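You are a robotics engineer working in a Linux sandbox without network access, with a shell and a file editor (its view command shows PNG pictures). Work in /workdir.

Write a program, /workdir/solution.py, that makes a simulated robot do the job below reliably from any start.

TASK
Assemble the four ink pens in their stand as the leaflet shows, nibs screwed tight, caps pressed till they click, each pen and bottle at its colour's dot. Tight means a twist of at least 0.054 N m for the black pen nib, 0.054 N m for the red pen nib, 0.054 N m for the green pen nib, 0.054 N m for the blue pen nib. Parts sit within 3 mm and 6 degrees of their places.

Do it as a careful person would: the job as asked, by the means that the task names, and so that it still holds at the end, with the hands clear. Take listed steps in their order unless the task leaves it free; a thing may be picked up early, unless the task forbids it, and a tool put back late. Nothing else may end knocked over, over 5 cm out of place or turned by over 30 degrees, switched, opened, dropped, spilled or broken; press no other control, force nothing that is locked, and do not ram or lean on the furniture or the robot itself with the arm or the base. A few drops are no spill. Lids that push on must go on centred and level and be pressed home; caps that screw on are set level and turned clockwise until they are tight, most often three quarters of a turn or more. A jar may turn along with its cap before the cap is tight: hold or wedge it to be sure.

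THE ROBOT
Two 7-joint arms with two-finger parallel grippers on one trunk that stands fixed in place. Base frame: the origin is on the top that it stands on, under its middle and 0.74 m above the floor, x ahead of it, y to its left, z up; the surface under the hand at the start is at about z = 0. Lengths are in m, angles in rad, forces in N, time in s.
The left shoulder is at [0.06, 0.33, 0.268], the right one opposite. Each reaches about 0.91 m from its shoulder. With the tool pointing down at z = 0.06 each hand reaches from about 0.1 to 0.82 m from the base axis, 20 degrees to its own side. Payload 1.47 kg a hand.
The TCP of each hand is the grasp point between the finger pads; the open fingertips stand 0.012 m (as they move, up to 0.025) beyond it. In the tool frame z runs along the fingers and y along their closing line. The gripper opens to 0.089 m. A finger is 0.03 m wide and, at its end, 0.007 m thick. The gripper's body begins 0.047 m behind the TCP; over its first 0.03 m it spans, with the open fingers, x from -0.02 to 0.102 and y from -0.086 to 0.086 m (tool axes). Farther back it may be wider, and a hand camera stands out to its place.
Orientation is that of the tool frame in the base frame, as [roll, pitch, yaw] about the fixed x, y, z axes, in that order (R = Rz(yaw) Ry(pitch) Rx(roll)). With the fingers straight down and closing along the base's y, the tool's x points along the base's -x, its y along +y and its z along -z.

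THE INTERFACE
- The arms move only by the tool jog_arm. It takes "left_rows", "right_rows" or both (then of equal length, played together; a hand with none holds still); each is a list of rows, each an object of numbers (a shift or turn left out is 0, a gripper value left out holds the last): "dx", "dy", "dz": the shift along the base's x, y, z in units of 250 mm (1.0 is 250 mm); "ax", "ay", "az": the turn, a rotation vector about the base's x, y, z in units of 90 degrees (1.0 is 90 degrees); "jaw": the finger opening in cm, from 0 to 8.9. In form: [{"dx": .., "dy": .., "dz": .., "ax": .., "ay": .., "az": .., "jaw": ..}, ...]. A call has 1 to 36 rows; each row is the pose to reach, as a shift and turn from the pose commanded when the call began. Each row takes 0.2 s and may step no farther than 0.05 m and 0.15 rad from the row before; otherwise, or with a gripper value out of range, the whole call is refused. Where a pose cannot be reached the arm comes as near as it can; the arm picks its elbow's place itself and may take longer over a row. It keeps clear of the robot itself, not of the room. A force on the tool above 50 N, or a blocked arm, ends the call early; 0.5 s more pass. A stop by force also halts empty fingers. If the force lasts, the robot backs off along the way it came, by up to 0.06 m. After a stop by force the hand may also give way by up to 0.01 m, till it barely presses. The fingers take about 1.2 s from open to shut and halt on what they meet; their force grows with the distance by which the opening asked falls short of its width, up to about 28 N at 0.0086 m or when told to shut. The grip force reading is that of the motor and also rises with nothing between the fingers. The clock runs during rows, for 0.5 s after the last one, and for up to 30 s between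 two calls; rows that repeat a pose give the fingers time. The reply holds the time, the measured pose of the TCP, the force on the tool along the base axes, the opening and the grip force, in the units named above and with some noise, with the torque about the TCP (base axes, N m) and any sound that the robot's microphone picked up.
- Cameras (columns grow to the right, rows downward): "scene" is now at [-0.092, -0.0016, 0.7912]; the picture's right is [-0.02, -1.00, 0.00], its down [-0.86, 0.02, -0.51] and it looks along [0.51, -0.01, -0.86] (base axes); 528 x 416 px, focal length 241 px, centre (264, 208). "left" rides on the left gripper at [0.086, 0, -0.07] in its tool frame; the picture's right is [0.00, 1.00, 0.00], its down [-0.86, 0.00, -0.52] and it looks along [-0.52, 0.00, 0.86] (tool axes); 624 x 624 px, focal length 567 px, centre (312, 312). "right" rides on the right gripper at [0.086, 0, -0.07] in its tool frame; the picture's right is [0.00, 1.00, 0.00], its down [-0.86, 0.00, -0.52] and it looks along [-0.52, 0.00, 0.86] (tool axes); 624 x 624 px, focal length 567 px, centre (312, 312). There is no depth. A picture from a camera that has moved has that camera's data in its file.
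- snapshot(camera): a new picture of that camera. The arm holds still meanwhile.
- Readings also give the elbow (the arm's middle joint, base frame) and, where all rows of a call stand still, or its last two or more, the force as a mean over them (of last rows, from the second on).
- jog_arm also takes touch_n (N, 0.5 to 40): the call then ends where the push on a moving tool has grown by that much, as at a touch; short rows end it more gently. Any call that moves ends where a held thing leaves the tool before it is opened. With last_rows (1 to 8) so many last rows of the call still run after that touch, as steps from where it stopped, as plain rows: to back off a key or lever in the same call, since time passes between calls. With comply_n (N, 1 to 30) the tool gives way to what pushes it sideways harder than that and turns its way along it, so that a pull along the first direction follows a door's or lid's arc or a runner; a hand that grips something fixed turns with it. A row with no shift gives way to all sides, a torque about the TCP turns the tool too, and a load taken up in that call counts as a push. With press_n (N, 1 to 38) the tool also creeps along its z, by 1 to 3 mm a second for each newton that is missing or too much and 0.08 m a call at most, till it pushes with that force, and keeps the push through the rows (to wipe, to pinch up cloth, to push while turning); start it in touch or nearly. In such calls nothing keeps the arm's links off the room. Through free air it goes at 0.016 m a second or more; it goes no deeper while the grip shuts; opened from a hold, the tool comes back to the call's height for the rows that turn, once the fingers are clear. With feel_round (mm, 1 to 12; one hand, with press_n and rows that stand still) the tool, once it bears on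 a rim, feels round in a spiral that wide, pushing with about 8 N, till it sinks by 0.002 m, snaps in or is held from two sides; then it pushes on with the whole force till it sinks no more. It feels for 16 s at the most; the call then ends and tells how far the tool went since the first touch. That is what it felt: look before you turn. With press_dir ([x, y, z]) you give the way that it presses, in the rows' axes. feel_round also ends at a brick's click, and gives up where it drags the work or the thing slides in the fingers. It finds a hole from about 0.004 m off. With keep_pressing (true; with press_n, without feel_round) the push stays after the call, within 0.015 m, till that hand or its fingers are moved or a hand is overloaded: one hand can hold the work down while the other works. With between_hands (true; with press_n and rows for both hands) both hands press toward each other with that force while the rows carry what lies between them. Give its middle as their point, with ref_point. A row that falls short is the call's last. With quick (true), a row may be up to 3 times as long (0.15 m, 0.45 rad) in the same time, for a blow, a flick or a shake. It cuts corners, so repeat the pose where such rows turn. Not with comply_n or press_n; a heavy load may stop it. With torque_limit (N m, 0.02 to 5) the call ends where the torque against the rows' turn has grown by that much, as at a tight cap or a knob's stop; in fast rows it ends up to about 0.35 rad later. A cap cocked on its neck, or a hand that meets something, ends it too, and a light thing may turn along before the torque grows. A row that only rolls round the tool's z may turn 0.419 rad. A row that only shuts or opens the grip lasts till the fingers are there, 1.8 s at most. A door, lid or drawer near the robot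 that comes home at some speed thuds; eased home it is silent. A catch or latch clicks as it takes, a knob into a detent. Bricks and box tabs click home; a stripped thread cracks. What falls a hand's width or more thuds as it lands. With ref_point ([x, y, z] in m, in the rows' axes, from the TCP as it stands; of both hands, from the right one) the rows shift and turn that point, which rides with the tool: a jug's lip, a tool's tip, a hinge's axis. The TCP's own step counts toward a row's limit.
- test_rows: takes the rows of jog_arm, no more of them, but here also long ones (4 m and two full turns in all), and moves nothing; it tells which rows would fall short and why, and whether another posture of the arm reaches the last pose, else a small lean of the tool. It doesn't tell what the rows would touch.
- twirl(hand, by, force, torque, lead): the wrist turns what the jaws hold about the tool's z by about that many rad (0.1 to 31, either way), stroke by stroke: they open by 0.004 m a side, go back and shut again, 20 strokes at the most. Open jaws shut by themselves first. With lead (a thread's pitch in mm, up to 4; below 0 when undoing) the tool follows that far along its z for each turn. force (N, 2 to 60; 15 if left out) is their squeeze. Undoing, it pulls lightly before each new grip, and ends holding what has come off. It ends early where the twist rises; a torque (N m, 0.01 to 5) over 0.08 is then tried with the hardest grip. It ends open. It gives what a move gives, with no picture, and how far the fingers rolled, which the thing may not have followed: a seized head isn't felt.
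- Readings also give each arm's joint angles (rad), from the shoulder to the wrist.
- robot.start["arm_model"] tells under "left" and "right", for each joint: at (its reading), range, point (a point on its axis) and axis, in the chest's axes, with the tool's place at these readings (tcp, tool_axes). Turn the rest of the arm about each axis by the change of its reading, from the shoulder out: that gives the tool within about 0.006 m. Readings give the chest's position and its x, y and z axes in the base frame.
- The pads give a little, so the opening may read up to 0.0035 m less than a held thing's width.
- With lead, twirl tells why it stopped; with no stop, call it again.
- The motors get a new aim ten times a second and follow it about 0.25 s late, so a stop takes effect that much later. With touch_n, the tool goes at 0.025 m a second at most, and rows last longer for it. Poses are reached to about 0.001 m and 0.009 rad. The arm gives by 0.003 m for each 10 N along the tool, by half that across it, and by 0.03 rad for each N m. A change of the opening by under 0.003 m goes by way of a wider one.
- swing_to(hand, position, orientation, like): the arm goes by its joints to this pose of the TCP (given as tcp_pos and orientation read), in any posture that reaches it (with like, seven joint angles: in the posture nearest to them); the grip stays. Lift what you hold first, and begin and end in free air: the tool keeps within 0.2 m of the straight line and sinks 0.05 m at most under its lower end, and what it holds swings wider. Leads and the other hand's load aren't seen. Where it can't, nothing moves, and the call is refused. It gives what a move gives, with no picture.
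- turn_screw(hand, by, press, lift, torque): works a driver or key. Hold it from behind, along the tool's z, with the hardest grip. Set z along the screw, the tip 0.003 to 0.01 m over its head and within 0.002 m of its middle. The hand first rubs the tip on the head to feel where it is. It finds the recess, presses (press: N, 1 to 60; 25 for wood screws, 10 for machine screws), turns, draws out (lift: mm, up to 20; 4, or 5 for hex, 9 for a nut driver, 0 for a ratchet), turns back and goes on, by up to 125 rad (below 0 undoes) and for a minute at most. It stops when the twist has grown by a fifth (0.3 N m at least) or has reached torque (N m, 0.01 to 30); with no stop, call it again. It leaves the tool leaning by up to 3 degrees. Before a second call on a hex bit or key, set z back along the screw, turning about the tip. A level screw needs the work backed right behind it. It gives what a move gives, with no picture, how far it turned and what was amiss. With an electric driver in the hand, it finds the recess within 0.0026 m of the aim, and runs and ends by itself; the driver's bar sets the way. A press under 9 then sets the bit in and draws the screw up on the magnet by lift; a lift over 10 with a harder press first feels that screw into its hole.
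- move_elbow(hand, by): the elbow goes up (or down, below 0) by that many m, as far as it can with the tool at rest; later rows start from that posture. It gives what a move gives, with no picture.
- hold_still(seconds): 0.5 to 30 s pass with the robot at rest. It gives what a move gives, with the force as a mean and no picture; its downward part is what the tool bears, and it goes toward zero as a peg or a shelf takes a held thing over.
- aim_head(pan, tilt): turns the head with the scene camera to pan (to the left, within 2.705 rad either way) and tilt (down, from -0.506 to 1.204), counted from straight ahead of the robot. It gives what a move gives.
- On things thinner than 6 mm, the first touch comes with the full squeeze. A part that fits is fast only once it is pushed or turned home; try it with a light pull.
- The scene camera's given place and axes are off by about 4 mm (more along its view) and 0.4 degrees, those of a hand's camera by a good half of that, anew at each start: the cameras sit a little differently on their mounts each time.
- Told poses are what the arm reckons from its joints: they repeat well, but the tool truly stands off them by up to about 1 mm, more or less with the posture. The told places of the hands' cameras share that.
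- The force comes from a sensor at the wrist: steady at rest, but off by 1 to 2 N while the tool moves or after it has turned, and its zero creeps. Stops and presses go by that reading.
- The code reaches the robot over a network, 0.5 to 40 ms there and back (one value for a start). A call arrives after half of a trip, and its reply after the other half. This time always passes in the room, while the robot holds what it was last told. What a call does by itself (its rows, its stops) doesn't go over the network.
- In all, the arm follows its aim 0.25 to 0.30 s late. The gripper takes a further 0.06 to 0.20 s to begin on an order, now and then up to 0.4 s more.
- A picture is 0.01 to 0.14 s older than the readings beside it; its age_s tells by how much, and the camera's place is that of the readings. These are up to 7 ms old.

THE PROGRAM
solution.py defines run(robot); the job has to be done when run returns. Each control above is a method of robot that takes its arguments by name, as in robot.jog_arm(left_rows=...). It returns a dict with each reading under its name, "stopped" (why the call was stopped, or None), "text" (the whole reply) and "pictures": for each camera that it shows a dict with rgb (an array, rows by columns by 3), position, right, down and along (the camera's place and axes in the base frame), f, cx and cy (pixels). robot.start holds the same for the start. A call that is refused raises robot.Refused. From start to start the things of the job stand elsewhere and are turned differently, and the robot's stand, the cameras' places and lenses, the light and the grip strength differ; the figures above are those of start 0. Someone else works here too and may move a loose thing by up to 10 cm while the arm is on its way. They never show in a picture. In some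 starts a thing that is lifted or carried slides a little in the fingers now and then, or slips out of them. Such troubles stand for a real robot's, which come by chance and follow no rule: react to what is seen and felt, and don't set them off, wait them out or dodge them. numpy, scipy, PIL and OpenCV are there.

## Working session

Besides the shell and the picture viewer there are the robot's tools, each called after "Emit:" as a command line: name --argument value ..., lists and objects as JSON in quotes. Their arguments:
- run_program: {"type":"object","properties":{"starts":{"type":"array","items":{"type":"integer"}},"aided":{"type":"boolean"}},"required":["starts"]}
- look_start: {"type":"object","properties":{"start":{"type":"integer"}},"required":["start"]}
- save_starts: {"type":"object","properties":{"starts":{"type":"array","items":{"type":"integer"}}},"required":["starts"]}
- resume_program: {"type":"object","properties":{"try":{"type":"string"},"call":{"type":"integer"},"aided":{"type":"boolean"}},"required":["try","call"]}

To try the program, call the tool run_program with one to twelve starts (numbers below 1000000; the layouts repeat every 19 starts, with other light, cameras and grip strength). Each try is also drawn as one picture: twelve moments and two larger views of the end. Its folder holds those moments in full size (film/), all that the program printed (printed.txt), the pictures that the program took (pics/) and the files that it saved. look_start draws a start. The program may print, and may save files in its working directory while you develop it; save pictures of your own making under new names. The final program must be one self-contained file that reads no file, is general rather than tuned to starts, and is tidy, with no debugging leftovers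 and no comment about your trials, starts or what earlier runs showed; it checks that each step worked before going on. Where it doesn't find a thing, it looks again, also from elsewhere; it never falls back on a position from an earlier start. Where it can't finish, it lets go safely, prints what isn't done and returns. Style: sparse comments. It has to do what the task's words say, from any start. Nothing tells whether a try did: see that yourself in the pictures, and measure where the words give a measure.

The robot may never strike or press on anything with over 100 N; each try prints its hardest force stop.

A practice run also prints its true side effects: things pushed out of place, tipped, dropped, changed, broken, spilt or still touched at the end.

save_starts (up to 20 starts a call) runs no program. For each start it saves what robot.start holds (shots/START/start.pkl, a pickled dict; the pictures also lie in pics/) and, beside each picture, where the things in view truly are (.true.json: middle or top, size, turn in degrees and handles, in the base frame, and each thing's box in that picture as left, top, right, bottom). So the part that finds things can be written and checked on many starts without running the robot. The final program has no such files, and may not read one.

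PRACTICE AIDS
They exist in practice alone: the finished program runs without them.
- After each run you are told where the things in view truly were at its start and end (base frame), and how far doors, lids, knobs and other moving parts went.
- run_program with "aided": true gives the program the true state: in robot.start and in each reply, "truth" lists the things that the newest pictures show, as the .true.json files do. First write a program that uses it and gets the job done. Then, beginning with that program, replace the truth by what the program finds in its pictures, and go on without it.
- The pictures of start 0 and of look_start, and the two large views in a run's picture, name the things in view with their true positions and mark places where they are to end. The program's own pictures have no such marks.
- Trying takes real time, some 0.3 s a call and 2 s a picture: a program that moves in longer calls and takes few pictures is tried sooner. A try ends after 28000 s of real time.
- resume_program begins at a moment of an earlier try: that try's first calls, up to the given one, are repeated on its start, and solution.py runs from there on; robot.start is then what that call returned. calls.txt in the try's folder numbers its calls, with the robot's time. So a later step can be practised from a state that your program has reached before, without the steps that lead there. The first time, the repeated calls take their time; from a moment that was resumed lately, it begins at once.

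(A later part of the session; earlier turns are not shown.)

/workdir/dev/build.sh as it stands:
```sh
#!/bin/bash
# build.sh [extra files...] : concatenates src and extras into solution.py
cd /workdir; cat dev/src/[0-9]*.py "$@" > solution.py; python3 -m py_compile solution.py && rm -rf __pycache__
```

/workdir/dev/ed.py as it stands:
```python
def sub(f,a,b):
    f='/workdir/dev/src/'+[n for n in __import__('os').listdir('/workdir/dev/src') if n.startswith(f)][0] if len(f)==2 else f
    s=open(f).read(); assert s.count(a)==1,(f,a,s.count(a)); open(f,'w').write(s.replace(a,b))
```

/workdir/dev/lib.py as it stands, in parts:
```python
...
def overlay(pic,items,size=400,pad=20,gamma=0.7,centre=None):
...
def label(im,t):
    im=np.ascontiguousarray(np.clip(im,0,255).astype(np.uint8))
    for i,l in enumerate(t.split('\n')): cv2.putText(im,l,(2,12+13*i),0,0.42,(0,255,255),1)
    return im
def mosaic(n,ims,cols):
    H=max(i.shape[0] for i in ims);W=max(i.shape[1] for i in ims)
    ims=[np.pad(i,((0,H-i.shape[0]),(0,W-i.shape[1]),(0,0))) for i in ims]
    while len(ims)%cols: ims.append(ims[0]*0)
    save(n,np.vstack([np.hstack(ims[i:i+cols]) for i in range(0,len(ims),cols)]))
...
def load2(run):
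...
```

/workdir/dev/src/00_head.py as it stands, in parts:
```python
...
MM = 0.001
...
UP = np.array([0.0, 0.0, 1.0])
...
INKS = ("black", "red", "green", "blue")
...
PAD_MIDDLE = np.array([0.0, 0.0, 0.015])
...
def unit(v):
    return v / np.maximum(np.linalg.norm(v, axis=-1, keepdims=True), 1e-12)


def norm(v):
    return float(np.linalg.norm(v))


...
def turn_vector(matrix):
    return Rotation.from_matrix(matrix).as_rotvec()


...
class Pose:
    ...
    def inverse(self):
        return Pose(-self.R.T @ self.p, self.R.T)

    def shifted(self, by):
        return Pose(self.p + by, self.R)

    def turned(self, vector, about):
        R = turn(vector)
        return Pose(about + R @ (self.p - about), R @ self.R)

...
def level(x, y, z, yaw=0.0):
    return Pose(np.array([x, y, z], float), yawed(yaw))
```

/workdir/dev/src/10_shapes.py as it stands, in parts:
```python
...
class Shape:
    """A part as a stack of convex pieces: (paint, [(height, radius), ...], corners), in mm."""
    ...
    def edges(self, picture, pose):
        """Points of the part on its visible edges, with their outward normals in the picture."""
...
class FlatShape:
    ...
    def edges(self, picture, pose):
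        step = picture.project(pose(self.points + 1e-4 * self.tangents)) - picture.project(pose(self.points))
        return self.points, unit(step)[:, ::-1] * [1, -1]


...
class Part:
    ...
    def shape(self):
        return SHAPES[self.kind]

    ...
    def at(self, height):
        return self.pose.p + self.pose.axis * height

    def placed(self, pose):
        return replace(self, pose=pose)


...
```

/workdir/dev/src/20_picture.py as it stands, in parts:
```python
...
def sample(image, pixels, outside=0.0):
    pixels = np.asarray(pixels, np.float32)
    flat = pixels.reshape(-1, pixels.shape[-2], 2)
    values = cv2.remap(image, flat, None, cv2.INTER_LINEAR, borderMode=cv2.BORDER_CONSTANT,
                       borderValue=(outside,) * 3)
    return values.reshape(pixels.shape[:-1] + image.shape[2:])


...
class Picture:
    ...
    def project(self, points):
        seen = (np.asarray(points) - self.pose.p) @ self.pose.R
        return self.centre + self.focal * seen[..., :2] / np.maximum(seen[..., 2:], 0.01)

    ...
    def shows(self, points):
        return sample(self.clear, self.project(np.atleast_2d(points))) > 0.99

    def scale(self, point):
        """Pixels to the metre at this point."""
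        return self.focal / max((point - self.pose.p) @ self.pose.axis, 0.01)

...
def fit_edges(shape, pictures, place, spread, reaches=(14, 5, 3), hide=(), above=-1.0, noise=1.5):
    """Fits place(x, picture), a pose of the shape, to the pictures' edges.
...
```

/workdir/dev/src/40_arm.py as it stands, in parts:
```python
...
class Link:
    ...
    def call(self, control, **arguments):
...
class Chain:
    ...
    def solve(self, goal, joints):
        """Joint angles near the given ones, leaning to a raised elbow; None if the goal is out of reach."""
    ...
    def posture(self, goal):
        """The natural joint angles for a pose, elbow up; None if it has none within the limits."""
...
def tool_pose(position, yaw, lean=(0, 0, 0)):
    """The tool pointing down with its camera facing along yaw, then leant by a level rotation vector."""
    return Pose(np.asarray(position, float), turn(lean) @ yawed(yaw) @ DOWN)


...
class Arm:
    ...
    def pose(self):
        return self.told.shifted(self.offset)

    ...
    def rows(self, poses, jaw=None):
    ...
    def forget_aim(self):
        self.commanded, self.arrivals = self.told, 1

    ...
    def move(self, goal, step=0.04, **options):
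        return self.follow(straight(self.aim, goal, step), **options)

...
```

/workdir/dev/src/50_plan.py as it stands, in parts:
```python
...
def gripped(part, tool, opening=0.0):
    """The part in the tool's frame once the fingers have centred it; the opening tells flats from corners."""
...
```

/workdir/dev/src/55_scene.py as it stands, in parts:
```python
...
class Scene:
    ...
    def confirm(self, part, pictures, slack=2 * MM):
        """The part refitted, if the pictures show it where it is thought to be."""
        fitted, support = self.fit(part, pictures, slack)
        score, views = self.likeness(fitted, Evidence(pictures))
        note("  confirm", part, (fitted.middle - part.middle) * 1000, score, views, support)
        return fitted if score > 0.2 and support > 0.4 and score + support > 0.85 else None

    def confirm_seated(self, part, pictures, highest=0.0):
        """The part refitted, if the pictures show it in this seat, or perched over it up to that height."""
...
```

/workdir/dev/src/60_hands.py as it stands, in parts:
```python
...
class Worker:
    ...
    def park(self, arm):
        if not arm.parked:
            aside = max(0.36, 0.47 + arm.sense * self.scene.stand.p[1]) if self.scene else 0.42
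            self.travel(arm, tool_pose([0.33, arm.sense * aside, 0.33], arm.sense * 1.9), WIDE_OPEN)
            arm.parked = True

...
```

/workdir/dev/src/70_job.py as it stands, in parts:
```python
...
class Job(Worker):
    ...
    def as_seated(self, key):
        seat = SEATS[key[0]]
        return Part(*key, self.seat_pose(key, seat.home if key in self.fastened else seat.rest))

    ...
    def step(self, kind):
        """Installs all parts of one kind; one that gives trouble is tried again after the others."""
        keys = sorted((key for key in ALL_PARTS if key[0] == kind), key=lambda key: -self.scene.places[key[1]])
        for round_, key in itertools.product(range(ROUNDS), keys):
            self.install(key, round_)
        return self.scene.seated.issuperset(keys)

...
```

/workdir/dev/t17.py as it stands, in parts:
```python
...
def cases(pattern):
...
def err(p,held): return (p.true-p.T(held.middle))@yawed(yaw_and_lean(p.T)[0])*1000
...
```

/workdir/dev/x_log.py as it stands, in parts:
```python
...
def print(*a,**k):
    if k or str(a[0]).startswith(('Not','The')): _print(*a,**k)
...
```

View /workdir/pics/a.png

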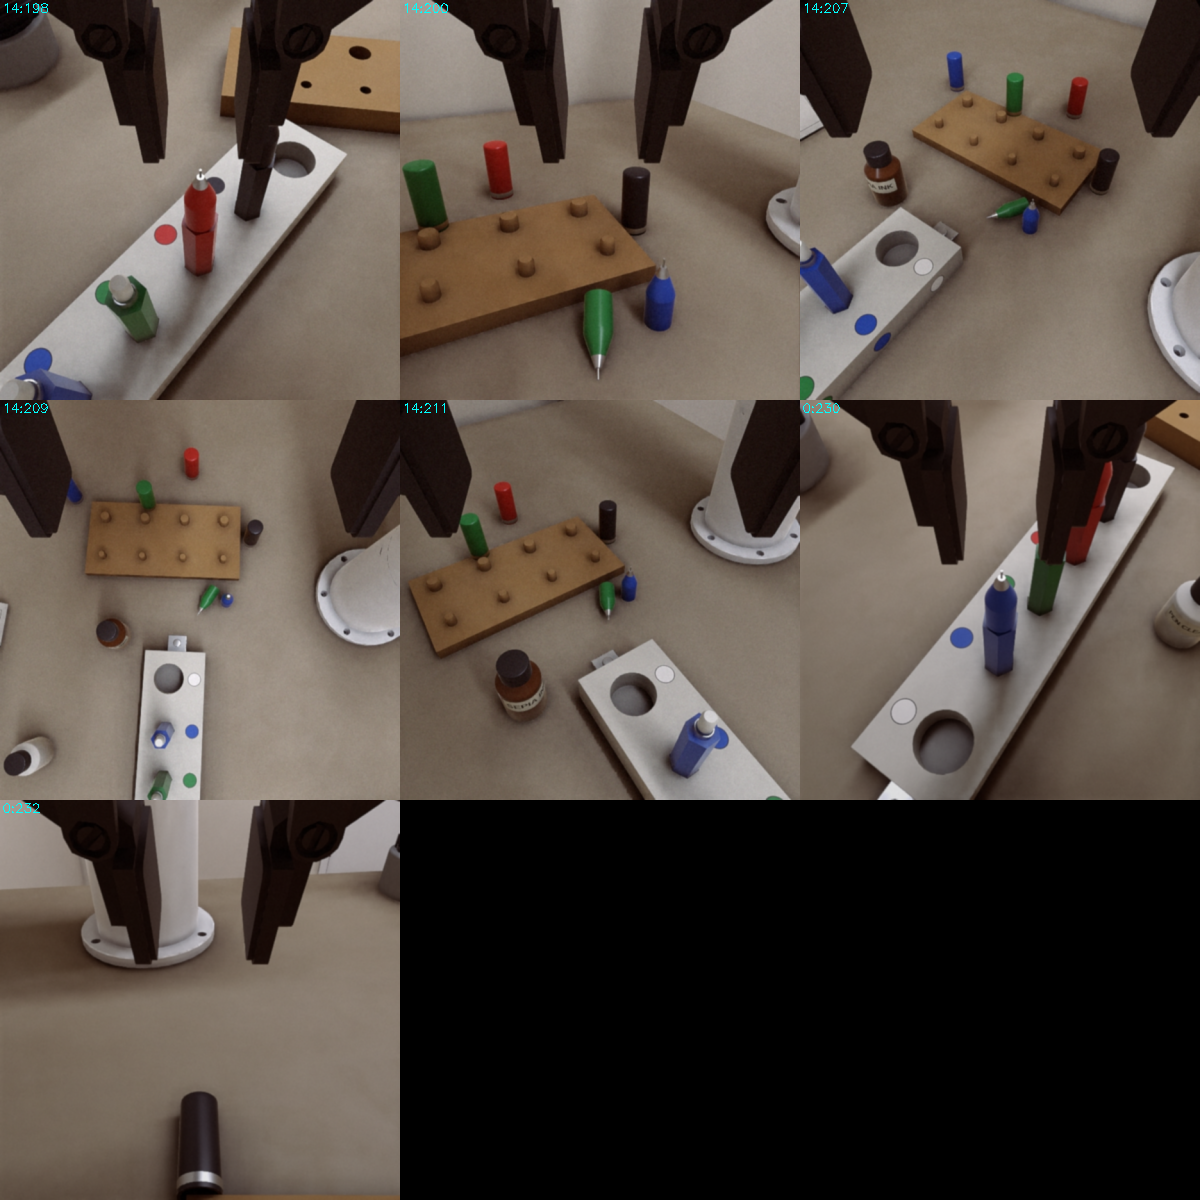

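```bash
cd /workdir
cat > dev/x_swing.py <<'E'


def note(*a): pass
np.set_printoptions(precision=2,suppress=True,linewidth=250)
def run(robot):
    job=Job(robot); arm=job.arms[1]; L=job.link
    job.park(job.arms[0])
    print(arm.chain.limits.T)
    f=open('sw.txt','w')
    def sw(goal):
        j=arm.chain.posture(goal); j0=arm.joints; t0=L.readings['t']; p0=arm.pose.p
        if j is None: print('none',file=f); return
        try: r=L.call('swing_to',hand=arm.side,position=goal.p.tolist(),orientation=Rotation.from_matrix(goal.R).as_euler('xyz').tolist(),like=j.tolist())
        except Trouble as e: print(e,file=f); return
        arm.forget_aim()
        print(f"dt {L.readings['t']-t0:.2f} dist {norm(goal.p-p0):.3f} dj {j-j0} off {arm.joints-j} err {(arm.pose.p-goal.p)*1000} {turn_vector(arm.pose.R@goal.R.T)*1000}",r['stopped'],[x for x in r['text'].split('\n') if not x.startswith(('left_','right_','t:','chest','head'))],file=f)
    for x,y,z,yaw,lean in [(.35,-.3,.25,-1.5,(0,0,0)),(.35,-.28,.25,-1.5,(0,0,0)),(.35,-.23,.25,-1.5,(0,0,0)),(.35,-.13,.25,-1.5,(0,0,0)),(.3,.1,.25,-1.5,(0,0,0)),(.28,-.4,.25,-1.5,(0,0,0)),(.28,-.4,.25,-3.5,(0,0,0)),
        (.3,.08,.25,-1.5,(0,0,0)),(.3,.08,.25,0,(0,-1,0)),(.3,-.08,.25,3.14,(0,-1,0)),(.3,-.08,.25,1.57,(1,0,0)),(.3,-.08,.25,-1.57,(1,0,0)),(.2,-.33,.2,3.14,(0,.7,0)),(.16,-.33,.12,3.14,(0,.75,0)),(.35,-.3,.25,-1.5,(0,0,0))]:
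        sw(tool_pose([x,y,z],yaw,lean))
        if x==.2:
            t0=L.readings['t']
            r=L.call('test_rows',**arm.rows([tool_pose([.155,-.33,.1],3.14,(0,.75,0)),tool_pose([.155,-.33,.05],3.14,(0,.75,0))])); print(r,t0,file=f)
            r=L.call('test_rows',**arm.rows([tool_pose([.2,-.33,.1],3.14,(0,.75,0))])); print(r,t0,file=f)
        j0=arm.joints; a=arm.aim; arm.move(a.shifted(UP*0.06)); arm.move(a); print('   jog drift',arm.joints-j0,file=f)
    f.close()
E
dev/build.sh dev/x_swing.py
```

```text
(no output)
```

Emit:
run_program --starts '[0]' --aided true

```text
start 0: the program ran to its end; ended at 75 s after 48 calls; force stops 0; side effects: none; picture: runs/017_start0/film.png
truly, at the start (base frame, m): black pen barrel middle [0.33, 0.325, 0.048], turned -106.0 degrees; black ink cartridge middle [0.266, 0.29, 0.044], turned -106.0 degrees; red pen barrel middle [0.38, 0.31, 0.048], turned -106.0 degrees; red ink cartridge middle [0.216, 0.305, 0.044], turned -106.0 degrees; green pen barrel middle [0.231, 0.354, 0.048], turned -106.0 degrees; green ink cartridge middle [0.366, 0.26, 0.044], turned -106.0 degrees; blue pen barrel middle [0.281, 0.34, 0.048], turned -106.0 degrees; blue ink cartridge middle [0.316, 0.275, 0.044], turned -106.0 degrees; sepia ink bottle middle [0.355, -0.149, 0.032], turned 148.0 degrees; pen cleaner bottle middle [0.398, 0.048, 0.032], turned 14.0 degrees; black pen nib middle [0.505, -0.3, 0.033], turned -33.0 degrees; black pen cap middle [0.291, -0.314, 0.01], turned 82.0 degrees; red pen nib middle [0.449, -0.266, 0.033], turned -98.0 degrees; red pen cap middle [0.414, -0.35, 0.024], turned 29.0 degrees; green pen nib middle [0.364, -0.288, 0.033], turned -177.0 degrees; green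 pen cap middle [0.344, -0.398, 0.024], turned -158.0 degrees
truly, at the end (base frame, m): black pen barrel middle [0.33, 0.325, 0.048], turned -106.0 degrees; black ink cartridge middle [0.266, 0.29, 0.044], turned -106.0 degrees; red pen barrel middle [0.38, 0.31, 0.048], turned -106.0 degrees; red ink cartridge middle [0.216, 0.305, 0.044], turned -106.0 degrees; green pen barrel middle [0.231, 0.354, 0.048], turned -106.0 degrees; green ink cartridge middle [0.366, 0.26, 0.044], turned -106.0 degrees; blue pen barrel middle [0.281, 0.34, 0.048], turned -106.0 degrees; blue ink cartridge middle [0.316, 0.275, 0.044], turned -106.0 degrees; sepia ink bottle middle [0.355, -0.149, 0.032], turned 148.0 degrees; pen cleaner bottle middle [0.398, 0.048, 0.032], turned 14.0 degrees; black pen nib middle [0.505, -0.3, 0.033], turned -33.0 degrees; black pen cap middle [0.291, -0.314, 0.01], turned 82.0 degrees; red pen nib middle [0.449, -0.266, 0.033], turned -98.0 degrees; red pen cap middle [0.414, -0.35, 0.024], turned 29.0 degrees; green pen nib middle [0.364, -0.288, 0.033], turned -177.0 degrees; green pen cap middle [0.344, -0.398, 0.024], turned -158.0 degrees
[[-3.05 -2.02 -3.05 -0.05 -3.05 -1.66 -3.05]
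 [ 3.05  2.06  3.05  3.16  3.05  3.11  3.05]]
```

```bash
cd /workdir && cat runs/017_start0/sw.txt | sed -E 's/ +/ /g' | cut -c1-520
```

```text
dt 2.20 dist 0.126 dj [-1.3 -0.12 0.88 0.31 0.42 -0.04 0.88] off [ 0.02 -0. -0.02 0. -0.01 -0. 0.01] err [ 0.2 0.1 -0.8] [ 3.1 -1.38 -4.6 ] None []
 jog drift [ 0.01 0. -0.01 0. -0.01 0. 0. ]
dt 0.90 dist 0.020 dj [ 0.04 0.01 0.03 -0.01 0.01 -0. 0.05] off [-0.01 -0. 0.01 0. 0.01 -0. -0.01] err [ 0. -0.2 -0.3] [ 1.97 0.55 -0.59] None []
 jog drift [ 0.01 0. -0.01 0. -0. 0. 0. ]
dt 0.90 dist 0.050 dj [ 0.16 0.05 -0. -0.03 -0. -0.02 0.16] off [ 0.01 -0. -0.01 0. -0. -0. 0.01] err [-0.1 0.1 0. ] [ 0.11 -1.59 -0.59] None []
 jog drift [ 0. 0. -0.01 -0. -0. 0. 0. ]
dt 1.20 dist 0.100 dj [ 0.26 0.17 0.01 -0.12 0.01 -0.05 0.27] off [-0.01 -0. 0.01 0. 0. -0. -0. ] err [0. 0. 0.] [ 2.11 -1.45 -0.59] None []
 jog drift [-0.01 0. 0. 0. 0. -0. -0. ]
dt 2.10 dist 0.235 dj [ 0.47 0.48 -0.01 -0.48 -0.01 0. 0.46] off [-0.11 -0. 0.11 0. -0.01 -0. 0. ] err [ 0.9 -1. 0.4] [ 4.1 -1.31 -0.6 ] None []
 jog drift [-0.01 0. 0.02 0. -0. 0. 0. ]
dt 2.30 dist 0.500 dj [-1.25 -0.96 -0.12 0.77 0.01 0.19 -1.38] off [-0.01 -0.01 0. 0. 0. -0. -0. ] err [-0.6 -0.1 -0.4] [ 0.11 -1.59 -2.59] None []
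 jog drift [ 0.01 0. -0. 0. -0.01 0. 0.01]
dt 3.00 dist 0.000 dj [-0. 0. 0. -0. 0. 0. 2.] off [ 0.01 0. -0.01 0. -0.01 0. 0.01] err [-0.3 -0.2 -0.6] [-2.66 3.13 0.41] None []
 jog drift [ 0. 0. -0. -0. -0. 0. 0.]
dt 3.00 dist 0.481 dj [ 1.34 0.89 0.01 -0.7 0.01 -0.2 -0.66] off [-0.1 0. 0.1 -0.01 0. 0.01 -0. ] err [ 0.5 -0.8 0.4] [-0.11 1.59 -0.59] None []
 jog drift [-0.01 0. 0.02 0. -0. -0. 0. ]
dt 2.10 dist 0.000 dj [ 0.46 -0.08 -0.09 0.34 -1.17 -0.04 -0.45] off [-0.08 0. 0.08 -0. 0. 0. 0. ] err [ 0.3 -0.1 -0.4] [-0.86 -2. -2.93] None []
 jog drift [-0.02 0. 0.02 0. 0. -0.01 -0. ]
dt 3.90 dist 0.159 dj [-0.39 -0.67 0.22 0.54 0.18 -0.28 2.89] off [-0.04 -0.01 0.03 0. 0.02 -0.02 -0.01] err [ 0. -0.2 0.2] [ 1.13 -2.01 -2.27] None []
 jog drift [ 0. 0.01 0. -0. -0. 0. 0. ]
dt 3.00 dist 0.001 dj [-0.1 -0.03 -0.74 0.03 1.96 -0.04 -0.49] off [-0.01 0.01 0.01 -0. 0.01 0.01 -0.01] err [ 0.4 0.1 -0.3] [-2. 1.27 3.25] None []
 jog drift [ 0. -0.01 0. 0. 0. -0. -0. ]
dt 4.30 dist 0.001 dj [ 0.01 -0. -0.01 -0. -0.01 -0.01 -3.13] off [-0. 0. 0. -0. 0. 0. -0.01] err [-0.2 0.4 0.1] [ 0. -1.27 1.75] None []
 jog drift [ 0. 0. -0. 0. 0. 0. 0.]
dt 2.80 dist 0.274 dj [-0.75 0.29 0.36 -0.26 -0.99 0.94 1.8 ] off [ 0.01 0. -0.01 -0. -0. -0. 0. ] err [ 0. -0.1 0. ] [ 2.24 -0. 0.19] None []
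{'stopped': None, 'text': 'every row is in reach', 'every row is in reach': '', 'truth': [{'name': 'black pen barrel', 'centre': [0.33, 0.325, 0.048], 'size': [0.017, 0.02, 0.084], 'yaw': -106.0, 'tilt': 0, 'foot_top_z': [0.006, 0.09]}, {'name': 'black ink cartridge', 'centre': [0.266, 0.29, 0.044], 'size': [0.009, 0.009, 0.076], 'yaw': -106.0, 'tilt': 0, 'foot_top_z': [0.006, 0.082]}, {'name': 'red pen barrel', 'centre': [0.38, 0.31, 0.048], 'size': [0.017, 0.02, 0.084], 'yaw': -106.0, 'tilt': 0, 'foot_top_z': [0.
{'stopped': None, 'text': 'every row is in reach', 'every row is in reach': '', 'truth': [{'name': 'black pen barrel', 'centre': [0.33, 0.325, 0.048], 'size': [0.017, 0.02, 0.084], 'yaw': -106.0, 'tilt': 0, 'foot_top_z': [0.006, 0.09]}, {'name': 'black ink cartridge', 'centre': [0.266, 0.29, 0.044], 'size': [0.009, 0.009, 0.076], 'yaw': -106.0, 'tilt': 0, 'foot_top_z': [0.006, 0.082]}, {'name': 'red pen barrel', 'centre': [0.38, 0.31, 0.048], 'size': [0.017, 0.02, 0.084], 'yaw': -106.0, 'tilt': 0, 'foot_top_z': [0.
 jog drift [ 0. 0. 0. -0. -0. 0. -0.]
dt 1.10 dist 0.090 dj [-0.01 0.06 0.01 0.23 0. -0.24 -0. ] off [ 0.01 0.01 -0.01 -0. -0. 0. 0.01] err [ 0.5 0.5 -0.2] [-2.99 4.01 1.98] None []
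 jog drift [ 0. -0. 0. 0. 0. -0. -0.]
dt 2.50 dist 0.232 dj [ 0.09 -0.22 0.01 -0.29 0. -0.23 -1.55] off [ 0.02 0. -0.02 -0. -0.01 0. 0.01] err [-0.6 0.5 0.1] [-0.11 1.59 2.41] None []
 jog drift [ 0.01 0. -0.01 0. -0.01 0. 0.01]
```

```bash
cd /workdir
cat > dev/x_swing.py <<'E'


def note(*a): pass
np.set_printoptions(precision=2,suppress=True,linewidth=250)
def run(robot):
    job=Job(robot); arm=job.arms[1]; L=job.link
    job.park(job.arms[0]); rng=np.random.default_rng(0); A=[]
    f=open('sw.txt','w')
    for i in range(16):
        goal=tool_pose([rng.uniform(.28,.36),rng.uniform(-.3,.12),.22],rng.uniform(-3,-1)); j=arm.chain.posture(goal)
        if j is None: continue
        L.call('jog_arm',right_rows=[dict(dz=0.02,jaw=2 if i%2 else 8.9)]); o=arm.opening
        r=L.call('swing_to',hand=arm.side,position=goal.p.tolist(),orientation=Rotation.from_matrix(goal.R).as_euler('xyz').tolist(),like=j.tolist())
        e=lambda g: np.r_[arm.pose.p-g.p,turn_vector(arm.pose.R@g.R.T)]*1000
        e0=e(goal); es=[]; o2=arm.opening
        for k in range(4):
            L.call('jog_arm',right_rows=[dict(dz=-0.012)]); es.append(e(goal.shifted(-UP*0.003*(k+1))))
        A.append([e0,np.mean(es,0),np.std(es,0)]); print(o,o2,e0[:3],np.mean(es,0)[:3],file=f)
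    A=np.array(A); print('land',A[:,0].std(0),'vs requested',A[:,1].mean(0),A[:,1].std(0),'vs landing',(A[:,1]-A[:,0]).std(0),'noise',A[:,2].mean(0),file=f)
    f.close()
E
dev/build.sh dev/x_swing.py
```

```text
(no output)
```

Emit:
run_program --starts '[0]' --aided true

```text
start 0: the program ran to its end; ended at 103 s after 97 calls; force stops 0; side effects: none; picture: runs/018_start0/film.png
truly, at the start (base frame, m): black pen barrel middle [0.33, 0.325, 0.048], turned -106.0 degrees; black ink cartridge middle [0.266, 0.29, 0.044], turned -106.0 degrees; red pen barrel middle [0.38, 0.31, 0.048], turned -106.0 degrees; red ink cartridge middle [0.216, 0.305, 0.044], turned -106.0 degrees; green pen barrel middle [0.231, 0.354, 0.048], turned -106.0 degrees; green ink cartridge middle [0.366, 0.26, 0.044], turned -106.0 degrees; blue pen barrel middle [0.281, 0.34, 0.048], turned -106.0 degrees; blue ink cartridge middle [0.316, 0.275, 0.044], turned -106.0 degrees; sepia ink bottle middle [0.355, -0.149, 0.032], turned 148.0 degrees; pen cleaner bottle middle [0.398, 0.048, 0.032], turned 14.0 degrees; black pen nib middle [0.505, -0.3, 0.033], turned -33.0 degrees; black pen cap middle [0.291, -0.314, 0.01], turned 82.0 degrees; red pen nib middle [0.449, -0.266, 0.033], turned -98.0 degrees; red pen cap middle [0.414, -0.35, 0.024], turned 29.0 degrees; green pen nib middle [0.364, -0.288, 0.033], turned -177.0 degrees; green pen cap middle [0.344, -0.398, 0.024], turned -158.0 degrees
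truly, at the end (base frame, m): black pen barrel middle [0.33, 0.325, 0.048], turned -106.0 degrees; black ink cartridge middle [0.266, 0.29, 0.044], turned -106.0 degrees; red pen barrel middle [0.38, 0.31, 0.048], turned -106.0 degrees; red ink cartridge middle [0.216, 0.305, 0.044], turned -106.0 degrees; green pen barrel middle [0.231, 0.354, 0.048], turned -106.0 degrees; green ink cartridge middle [0.366, 0.26, 0.044], turned -106.0 degrees; blue pen barrel middle [0.281, 0.34, 0.048], turned -106.0 degrees; blue ink cartridge middle [0.316, 0.275, 0.044], turned -106.0 degrees; sepia ink bottle middle [0.355, -0.149, 0.032], turned 148.0 degrees; pen cleaner bottle middle [0.398, 0.048, 0.032], turned 14.0 degrees; black pen nib middle [0.505, -0.3, 0.033], turned -33.0 degrees; black pen cap middle [0.291, -0.314, 0.01], turned 82.0 degrees; red pen nib middle [0.449, -0.266, 0.033], turned -98.0 degrees; red pen cap middle [0.414, -0.35, 0.024], turned 29.0 degrees; green pen nib middle [0.364, -0.288, 0.033], turned -177.0 degrees; green pen cap middle [0.344, -0.398, 0.024], turned -158.0 degrees
```

```bash
cd /workdir && cat runs/018_start0/sw.txt | sed -E 's/ +/ /g' | cut -c1-520
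```

```text
0.089 0.089 [ 0.14 -0.21 0.4 ] [ 0.24 -0.06 -0.02]
0.0205 0.0205 [-0.12 0.63 -0.1 ] [0.1 0.28 0. ]
0.089 0.089 [ 0.47 0.01 -0.3 ] [-0.06 -0.24 -0.15]
0.0198 0.0198 [-0.21 -0.16 -0.1 ] [-0.08 -0.06 0.18]
0.089 0.089 [ 0.21 -0.31 0. ] [-0.14 -0.13 -0.17]
0.0198 0.0198 [-0.35 0.36 0.1 ] [-0.2 0.14 -0.12]
0.089 0.089 [-0.08 -0.23 -0.1 ] [ 0.25 -0.25 -0.18]
0.0205 0.0205 [-0.24 0.04 0. ] [-0.12 0.26 0.15]
0.0883 0.089 [ 0.37 -0.34 -0.1 ] [-0.21 0.06 -0.3 ]
0.0198 0.0198 [0.23 0.77 0.8 ] [0.18 0.3 0.08]
0.0883 0.0883 [ 0.42 0.05 -0.4 ] [0.25 0.2 0.1 ]
0.0205 0.0205 [-0.42 0.05 -0.6 ] [ 0.13 0.18 -0.05]
0.089 0.089 [-0.37 -0.08 0.5 ] [ 0.03 -0.23 -0.17]
0.0198 0.0198 [-0.12 -0.44 0.3 ] [ 0.15 -0.17 -0.12]
0.0883 0.0883 [ 0.06 -0.52 0.3 ] [ 0.26 -0.15 -0.25]
0.0198 0.0198 [ 0.58 -0.41 0.5 ] [ 0.18 -0.26 0. ]
land [0.31 0.36 0.36 2.67 1.93 2.8 ] vs requested [ 0.06 -0.01 -0.07 0.65 -0.3 -0.04] [0.16 0.2 0.14 2.14 2.03 1.19] vs landing [0.33 0.25 0.39 1.41 0.62 2.45] noise [0.14 0.15 0.35 0.07 0.14 0.08]
```

```bash
cd /workdir/dev && cat > t19.py <<'E'
from lib import *
rows=[];ims={0:[],1:[]}
rng=np.random.default_rng(0)
for run in sorted(glob.glob('/workdir/runs/015_*')):
    D,E,get=load2(run)
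    for n in sorted(E):
        e=E[n]
        if not e['scene'] or e['held']: continue
        se=e['scene']['seated']
        if not any(k[0]=='barrel' for k in se) or any(k[0]=='nib' for k in se): continue
        p=get(n); job=Job.__new__(Job); job.scene=p.scene; job.fastened=set()
        for c in INKS:
            if ('barrel',c) not in se: continue
            due=job.as_seated(('cartridge',c)); top=due.at(0.07)
            if not p.shows([due.at(.06),due.at(.078)]).all() or norm(top-p.pose.p)>0.3: continue
            t=[t for t in p.truth if t['name']==c+' ink cartridge']
            there=int(bool(t) and norm(np.array(t[0]['centre'])-due.middle)<0.005)
            if ('cartridge',c) in se and not t: continue
            if any(t['name']==c+' pen nib' and t['centre'][2]>.1 for t in p.truth): continue
            ims[there].append((p,due))
print(len(ims[0]),len(ims[1]))
if __name__=='__main__':
  out=[]
  for k in (0,1):
    for i in rng.permutation(len(ims[k]))[:24]:
        p,due=ims[k][i]; c=p.project(due.at(.066)); s=p.scale(due.at(.066))*0.018; kk=70/s
        out.append(cv2.warpAffine(p.image,np.array([[-kk,0,70+kk*c[0]],[0,-kk,70+kk*c[1]]]),(140,140),flags=cv2.INTER_CUBIC))
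  mosaic('a',out,8)
E
python3 t19.py
```

```text
61 103
```

View /workdir/pics/a.png

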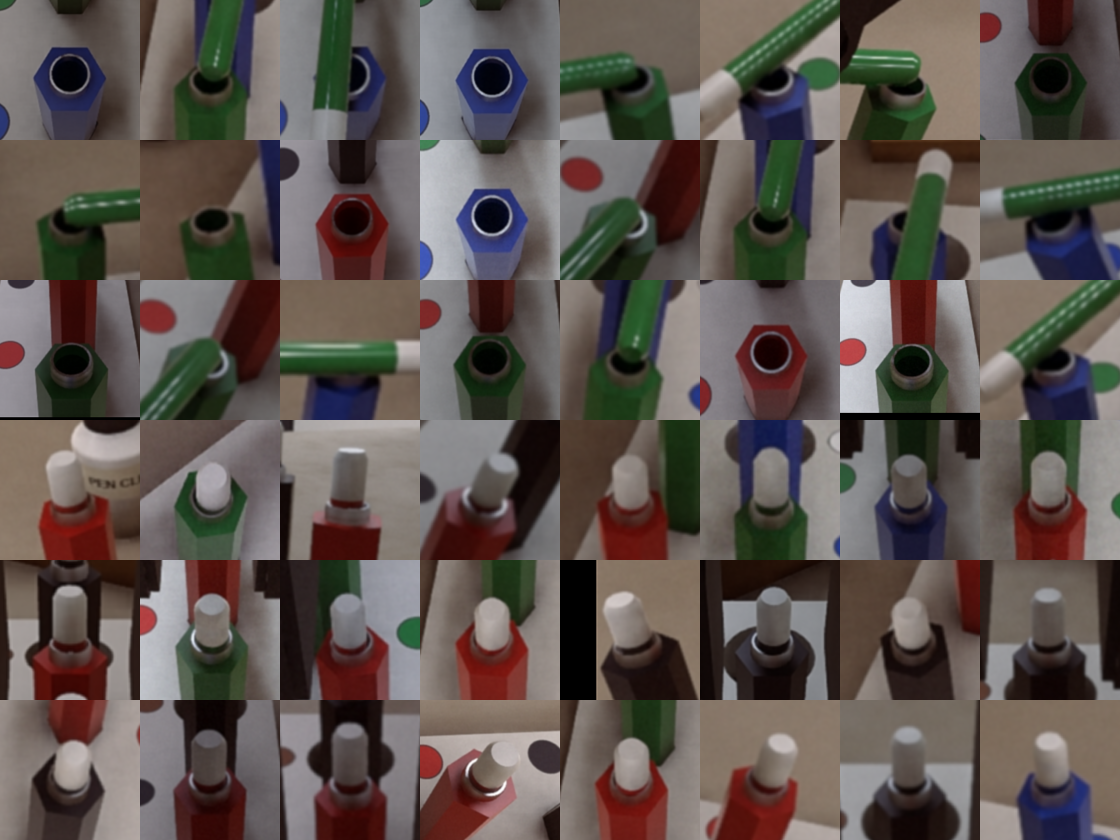

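```bash
cd /workdir/dev && cat > t20.py <<'E'
from t19 import *
def pale(part,p):
    front=unit((p.pose.p-part.middle)*[1,1,0])*part.shape.radius
    pts=np.array([part.at(h*MM)+front for h in np.arange(66,75,0.5)])
    v=sample(p.image,p.project(pts)).min(1)
    return v.min()/np.median(p.image[p.clear>0].min(1)), v.min()/v.max()
for k in (0,1):
    o=[]
    for p,due in ims[k]:
        f=p.scene.confirm_seated(due,[p])
        o.append((f is not None,*pale(f or due,p)))
    o=np.array(o); print(k,o[:,0].mean()); print(np.sort(o[:,1])[[0,1,2,3,5,10,-10,-5,-4,-3,-2,-1]]); print(np.sort(o[:,2])[[0,1,2,3,5,10,-10,-5,-4,-3,-2,-1]])
E
python3 t20.py
```

```text
61 103
0 0.19672132
[0.   0.   0.   0.   0.   0.   0.4  0.55 0.55 0.58 0.64 0.66]
[0.   0.   0.   0.   0.   0.01 0.57 0.82 0.83 0.84 0.92 0.93]
1 1.0
[0.61 0.62 0.64 0.67 0.68 0.7  1.38 1.47 1.87 1.92 1.93 1.93]
[0.65 0.65 0.65 0.67 0.68 0.73 0.93 0.95 0.95 0.95 0.95 0.96]
```

```bash
cd /workdir/dev && cat >> t20.py <<'E'
    print(o[o[:,0]>0][:14] if k==0 else '')
E
python3 t20.py | head -20
```

```text
61 103
0 0.19672132
[0.   0.   0.   0.   0.   0.   0.4  0.55 0.55 0.58 0.64 0.66]
[0.   0.   0.   0.   0.   0.01 0.57 0.82 0.83 0.84 0.92 0.93]
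[[1.   0.01 0.01]
 [1.   0.04 0.02]
 [1.   0.   0.  ]
 [1.   0.26 0.39]
 [1.   0.01 0.02]
 [1.   0.   0.  ]
 [1.   0.01 0.02]
 [1.   0.47 0.82]
 [1.   0.   0.01]
 [1.   0.   0.01]
 [1.   0.01 0.01]
 [1.   0.   0.  ]]
1 1.0
[0.61 0.62 0.64 0.67 0.68 0.7  1.38 1.47 1.87 1.92 1.93 1.93]
[0.65 0.65 0.65 0.67 0.68 0.73 0.93 0.95 0.95 0.95 0.95 0.96]
```

```bash
cd /workdir/dev && cp -r src src_ctx4 && python3 t17.py | grep mean && python3 - <<'E'
from ed import sub
sub('20','''def fit_edges(shape, pictures, place, spread, reaches=(14, 5, 3), hide=(), above=-1.0, noise=1.5):
    """Fits place(x, picture), a pose of the shape, to the pictures' edges.

    x starts at zero and is expected within `spread`. Returns x and the share of the edges that was found.
    """
    spread = np.asarray(spread, float)
    x = np.zeros(len(spread))
''','''def fit_edges(shape, pictures, place, spread, reaches=(14, 5, 3), hide=(), above=-1.0, noise=1.5, swell=0.0):
    """Fits place(x, picture), a pose of the shape, to the pictures' edges.

    x starts at zero and is expected within `spread`; the outline as a whole may look `swell` pixels too wide or narrow.
    Returns x and the share of the edges that was found.
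    """
    spread = np.asarray(spread, float)
    x = np.zeros(len(spread))
''')
sub('20','''        for width in (2.0, 1.5, 1.0, 0.7, 0.7):
''','''        slopes, step = np.column_stack([slopes, np.full(len(slopes), swell)]), np.append(step, 0)
        for width in (2.0, 1.5, 1.0, 0.7, 0.7):
''')
sub('20','''            step = np.linalg.solve(weighted @ slopes + np.eye(len(x)), weighted @ found - x)
        x = x + step
''','''            step = np.linalg.solve(weighted @ slopes + np.eye(len(step)), weighted @ found - np.append(x, 0))
        x = x + step[:-1]
''')
E
cat > t21.py <<'E'
from t17 import *
import pickle,os
C=list(cases('015_*'))
def one(p,start,spread,swell,reach=(24,10,4,3)):
    def place(x,_=None): return p.T@start.turned([0,x[3],0],PAD_MIDDLE).shifted(np.cross([0,1,0],start.axis)*x[0]+np.array([0,x[1],0])+start.axis*x[2])
    x,s=fit_edges(p.held.shape,[p],place,spread,reach,swell=swell)
    return x,s,p.held.placed(p.T.inverse()@place(x))
if __name__=='__main__':
  for spread,swell in (([.7*MM,.8*MM,1.5*MM,.012],0),([.7*MM,.8*MM,1.5*MM,.012],1.5),([.3*MM,.8*MM,1.0*MM,.004],1.5),([.15*MM,.8*MM,1.0*MM,.002],1.5),([2*MM,.8*MM,2*MM,.004],1.5)):
    R={}
    for p in C:
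        h=gripped(p.held,level(0,0,0),p.opening)
        x,s,h2=one(p,h.pose,spread,swell)
        if abs(err(p,h)[2])<1.6: R.setdefault(h.kind,[]).append(np.r_[err(p,h),err(p,h2),x[3]*1000,s])
    print(spread,swell)
    for k,v in R.items(): v=np.array(v); print('  ',k[:4],len(v),v.mean(0),v.std(0))
E
python3 t21.py
```

```text
barrel 24 mean [-0.51  0.04  0.05 -0.4   0.11 -0.18] sd [0.85 0.48 0.48 0.59 0.32 0.52]
cartridge 24 mean [-0.5  -0.03  0.13 -0.12  0.03 -0.32] sd [0.67 0.5  0.44 0.85 0.37 0.38]
nib 20 mean [ 0.06  0.1   0.42 -0.15  0.27  0.5 ] sd [0.59 0.4  0.38 0.45 0.35 0.41]
cap 24 mean [-3.74 -0.24 -6.72 -4.25 -0.12 -6.59] sd [19.01  1.14 31.66 19.22  1.19 31.8 ]
bottle 2 mean [ 0.49  0.06  0.56  1.7   0.05 -1.06] sd [0.14 0.13 0.21 0.64 0.24 1.09]
[0.0007, 0.0008, 0.0015, 0.012] 0
   barr 24 [-0.51  0.04  0.05 -0.45  0.11 -0.13  0.6   0.84] [0.85 0.48 0.48 0.66 0.33 0.57 4.09 0.08]
   cart 24 [-0.5  -0.03  0.13 -0.24  0.02 -0.27  4.22  0.89] [0.67 0.5  0.44 0.58 0.38 0.35 4.29 0.07]
   nib 20 [0.06 0.1  0.42 0.02 0.27 0.38 1.9  0.92] [0.59 0.4  0.38 0.47 0.35 0.42 3.03 0.05]
   cap 23 [ 0.22 -0.02 -0.12 -0.17  0.15 -0.   -3.31  0.82] [0.7  0.35 0.49 0.87 0.35 0.77 4.36 0.11]
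   bott 2 [  0.49   0.06   0.56   1.     0.11  -0.2  -17.68   0.74] [0.14 0.13 0.21 0.14 0.15 0.46 3.68 0.02]
[0.0007, 0.0008, 0.0015, 0.012] 1.5
   barr 24 [-0.51  0.04  0.05 -0.44  0.11 -0.14  0.98  0.85] [0.85 0.48 0.48 0.8  0.32 0.64 3.91 0.07]
   cart 24 [-0.5  -0.03  0.13 -0.34  0.04 -0.21  3.67  0.9 ] [0.67 0.5  0.44 0.63 0.35 0.35 4.1  0.05]
   nib 20 [0.06 0.1  0.42 0.08 0.27 0.38 1.74 0.92] [0.59 0.4  0.38 0.47 0.35 0.43 3.   0.05]
   cap 23 [ 0.22 -0.02 -0.12 -0.    0.14 -0.04 -2.26  0.83] [0.7  0.35 0.49 0.82 0.34 0.6  2.9  0.11]
   bott 2 [  0.49   0.06   0.56   0.32   0.05   0.24 -15.98   0.79] [0.14 0.13 0.21 0.21 0.22 0.67 1.28 0.1 ]
[0.0003, 0.0008, 0.001, 0.004] 1.5
   barr 24 [-0.51  0.04  0.05 -0.51  0.11 -0.13  0.02  0.85] [0.85 0.48 0.48 0.82 0.32 0.64 1.25 0.06]
   cart 24 [-0.5  -0.03  0.13 -0.49  0.02 -0.19  0.48  0.89] [0.67 0.5  0.44 0.68 0.37 0.34 0.6  0.05]
   nib 20 [0.06 0.1  0.42 0.06 0.27 0.39 0.24 0.92] [0.59 0.4  0.38 0.53 0.35 0.47 0.7  0.05]
   cap 23 [ 0.22 -0.02 -0.12  0.12  0.14  0.01 -0.35  0.81] [0.7  0.35 0.49 0.73 0.34 0.51 0.38 0.09]
   bott 2 [ 0.49  0.06  0.56  0.41  0.07  0.48 -2.2   0.65] [0.14 0.13 0.21 0.1  0.07 0.45 0.45 0.1 ]
[0.00015, 0.0008, 0.001, 0.002] 1.5
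   barr 24 [-0.51  0.04  0.05 -0.51  0.12 -0.13 -0.04  0.85] [0.85 0.48 0.48 0.85 0.33 0.65 0.34 0.07]
   cart 24 [-0.5  -0.03  0.13 -0.5   0.02 -0.2   0.12  0.89] [0.67 0.5  0.44 0.67 0.37 0.34 0.14 0.05]
   nib 20 [0.06 0.1  0.42 0.06 0.27 0.41 0.07 0.92] [0.59 0.4  0.38 0.57 0.35 0.52 0.17 0.05]
   cap 23 [ 0.22 -0.02 -0.12  0.19  0.14  0.09 -0.1   0.81] [0.7  0.35 0.49 0.71 0.34 0.69 0.12 0.09]
   bott 2 [ 0.49  0.06  0.56  0.48  0.07  0.44 -0.36  0.61] [0.14 0.13 0.21 0.14 0.03 0.42 0.06 0.08]
[0.002, 0.0008, 0.002, 0.004] 1.5
   barr 24 [-0.51  0.04  0.05 -0.36  0.12 -0.21 -0.09  0.85] [0.85 0.48 0.48 0.8  0.32 0.66 0.72 0.08]
   cart 24 [-0.5  -0.03  0.13 -0.05  0.06 -0.43  0.53  0.89] [0.67 0.5  0.44 0.73 0.39 0.53 0.44 0.04]
   nib 20 [0.06 0.1  0.42 0.18 0.27 0.29 0.17 0.92] [0.59 0.4  0.38 0.4  0.35 0.36 0.38 0.05]
   cap 23 [ 0.22 -0.02 -0.12 -0.04  0.15  0.06 -0.11  0.8 ] [0.7  0.35 0.49 1.56 0.35 0.73 0.24 0.13]
   bott 2 [ 0.49  0.06  0.56  0.63  0.12  0.46 -0.13  0.67] [0.14 0.13 0.21 0.89 0.24 0.29 1.04 0.05]
```

```bash
cd /workdir/dev && cp src_ctx4/20_picture.py src/ && sed -i 's/,swell=swell//' t21.py && cat > t22.py <<'E'
from t21 import *
ims=[]
for p in C:
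    if p.held.kind=='bottle' or (p.held.kind=='cap' and p.run.endswith('start0') and p.held.colour!='black' and len(ims)<2):
        h=gripped(p.held,level(0,0,0),p.opening)
        x,s,h2=one(p,h.pose,[.15*MM,.8*MM,1.0*MM,.002],0)
        ims.append(label(overlay(p,[(h.shape,p.T@h2.pose)],400),f'{p.n} {s:.2f}'))
        if p.held.kind=='bottle':
            b=p.before; q=b.scene.confirm(b.scene.parts[h.key],[b]); ims.append(overlay(b,[(h.shape,q.pose)],400))
mosaic('a',ims,3)
E
python3 t22.py
```

```text
(no output)
```

View /workdir/pics/a.png

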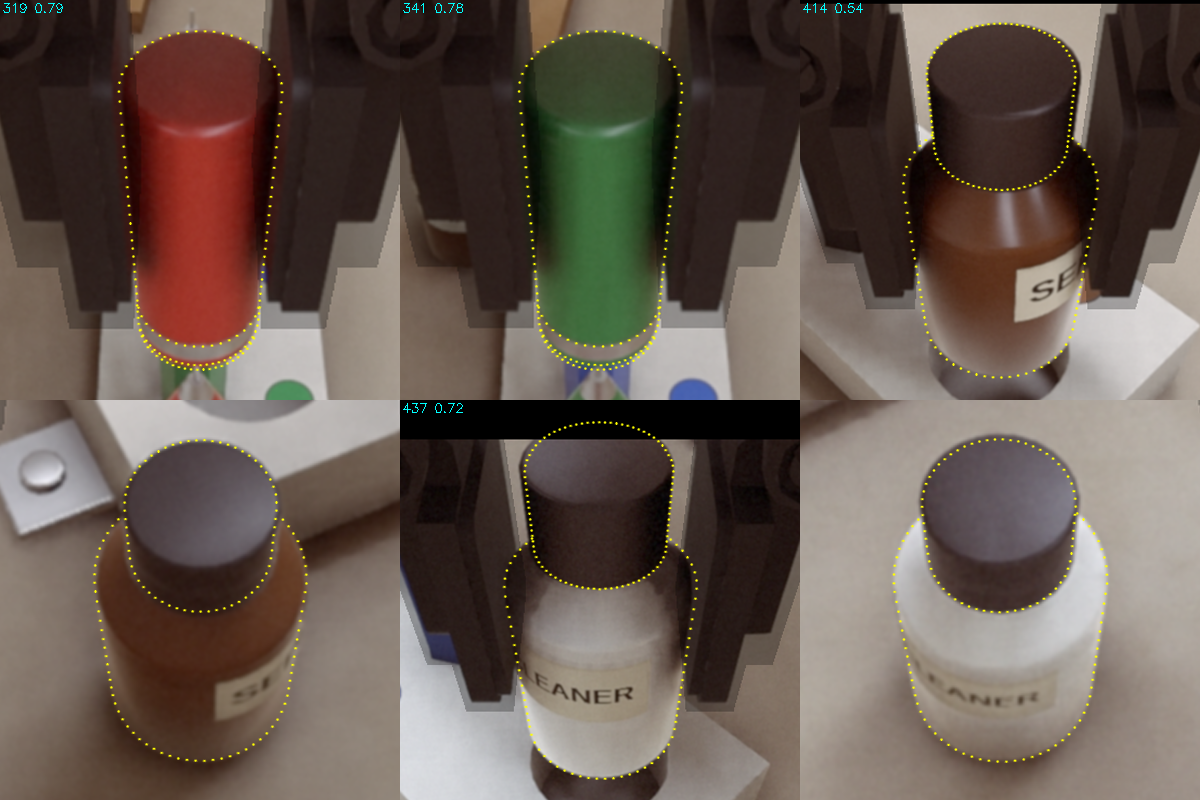

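```bash
cd /workdir/dev && cat > t23.py <<'E'
from t17 import *
import lib
B=[p for p in cases('015_start0') if p.held.kind=='bottle']
o=[]
for rl,zl,rf,zf,ch in itertools.product((11.3,11.5,11.7),(50,51),(14.5,15.5),(2,3),(0.3,0.8)):
    S=Shape(34,("ink",[(0,rf),(zf,17),(42,17),(zl,10)],40),("black",[(zl,rl),(63,rl),(64,rl-ch)],32)); r=[]
    for p in B:
        h=gripped(p.held,level(0,0,0),p.opening)
        x,s=fit_edges(S,[p],lambda x,_:p.T@h.pose.shifted(x),[1*MM,.8*MM,1*MM],(10,4,3))
        q=p.before.scene.parts[h.key].pose
        x2,s2=fit_edges(S,[p.before],lambda x,_:q.shifted(x),[2*MM,2*MM,.4*MM],(10,4,3))
        r.append([s,s2,*err(p,h.placed(h.pose.shifted(x)))])
    r=np.mean(r,0); o.append((r[0]+r[1],rl,zl,rf,zf,ch,*r))
print(np.array(sorted(o)[::-1][:8]))
E
python3 t23.py
```

```text
[[ 1.88 11.3  50.   14.5   3.    0.3   0.93  0.95  0.85  0.11  0.25]
 [ 1.88 11.3  50.   15.5   3.    0.3   0.92  0.95  0.75  0.11  0.32]
 [ 1.87 11.5  50.   15.5   2.    0.8   0.93  0.94  0.26  0.13  0.5 ]
 [ 1.87 11.5  50.   14.5   2.    0.8   0.93  0.94  0.26  0.13  0.5 ]
 [ 1.87 11.5  50.   15.5   2.    0.3   0.93  0.94 -0.04  0.12  0.89]
 [ 1.87 11.5  50.   14.5   2.    0.3   0.93  0.94 -0.04  0.12  0.89]
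 [ 1.85 11.5  50.   15.5   3.    0.8   0.92  0.93  0.54  0.12  0.29]
 [ 1.84 11.3  50.   15.5   2.    0.3   0.9   0.95  0.53  0.12  0.49]]
```

```bash
cd /workdir && for r in runs/015_*; do grep -B3 lowered $r/log.txt | grep -E "lowered|true in hand" | sed -E 's/ +/ /g; s/([0-9]\.[0-9])[0-9]+/\1/g' | awk -v r=${r##*start} '/true in/{t=$0; sub(/.*hand/,"",t)} /lowered/{ if ($4-$5>3) print r,$1,$4,$5,$6,$7,$8,$9,"|",t}'; done; grep -h lowered runs/015_*/log.txt | wc -l
```

```text
10 273 105.0 86.0 [-0.2 1.7 -0.4]  |  [-1.6 -1.0 -2.6] tilt 9
10 274 92.9 86.0 [ 0.1 2. -0.1] |  [-1.6 -1.0 -2.6] tilt 9
16 118 88.6 35.8 [-0.1 0. 0.7]  |  [ 2.4 1.4 -1.6 ] tilt 1
8 140 90.7 34.2 [ 0.1 -0.1 1. |  [-0.6 -0.6 0.3] tilt 0
95
```

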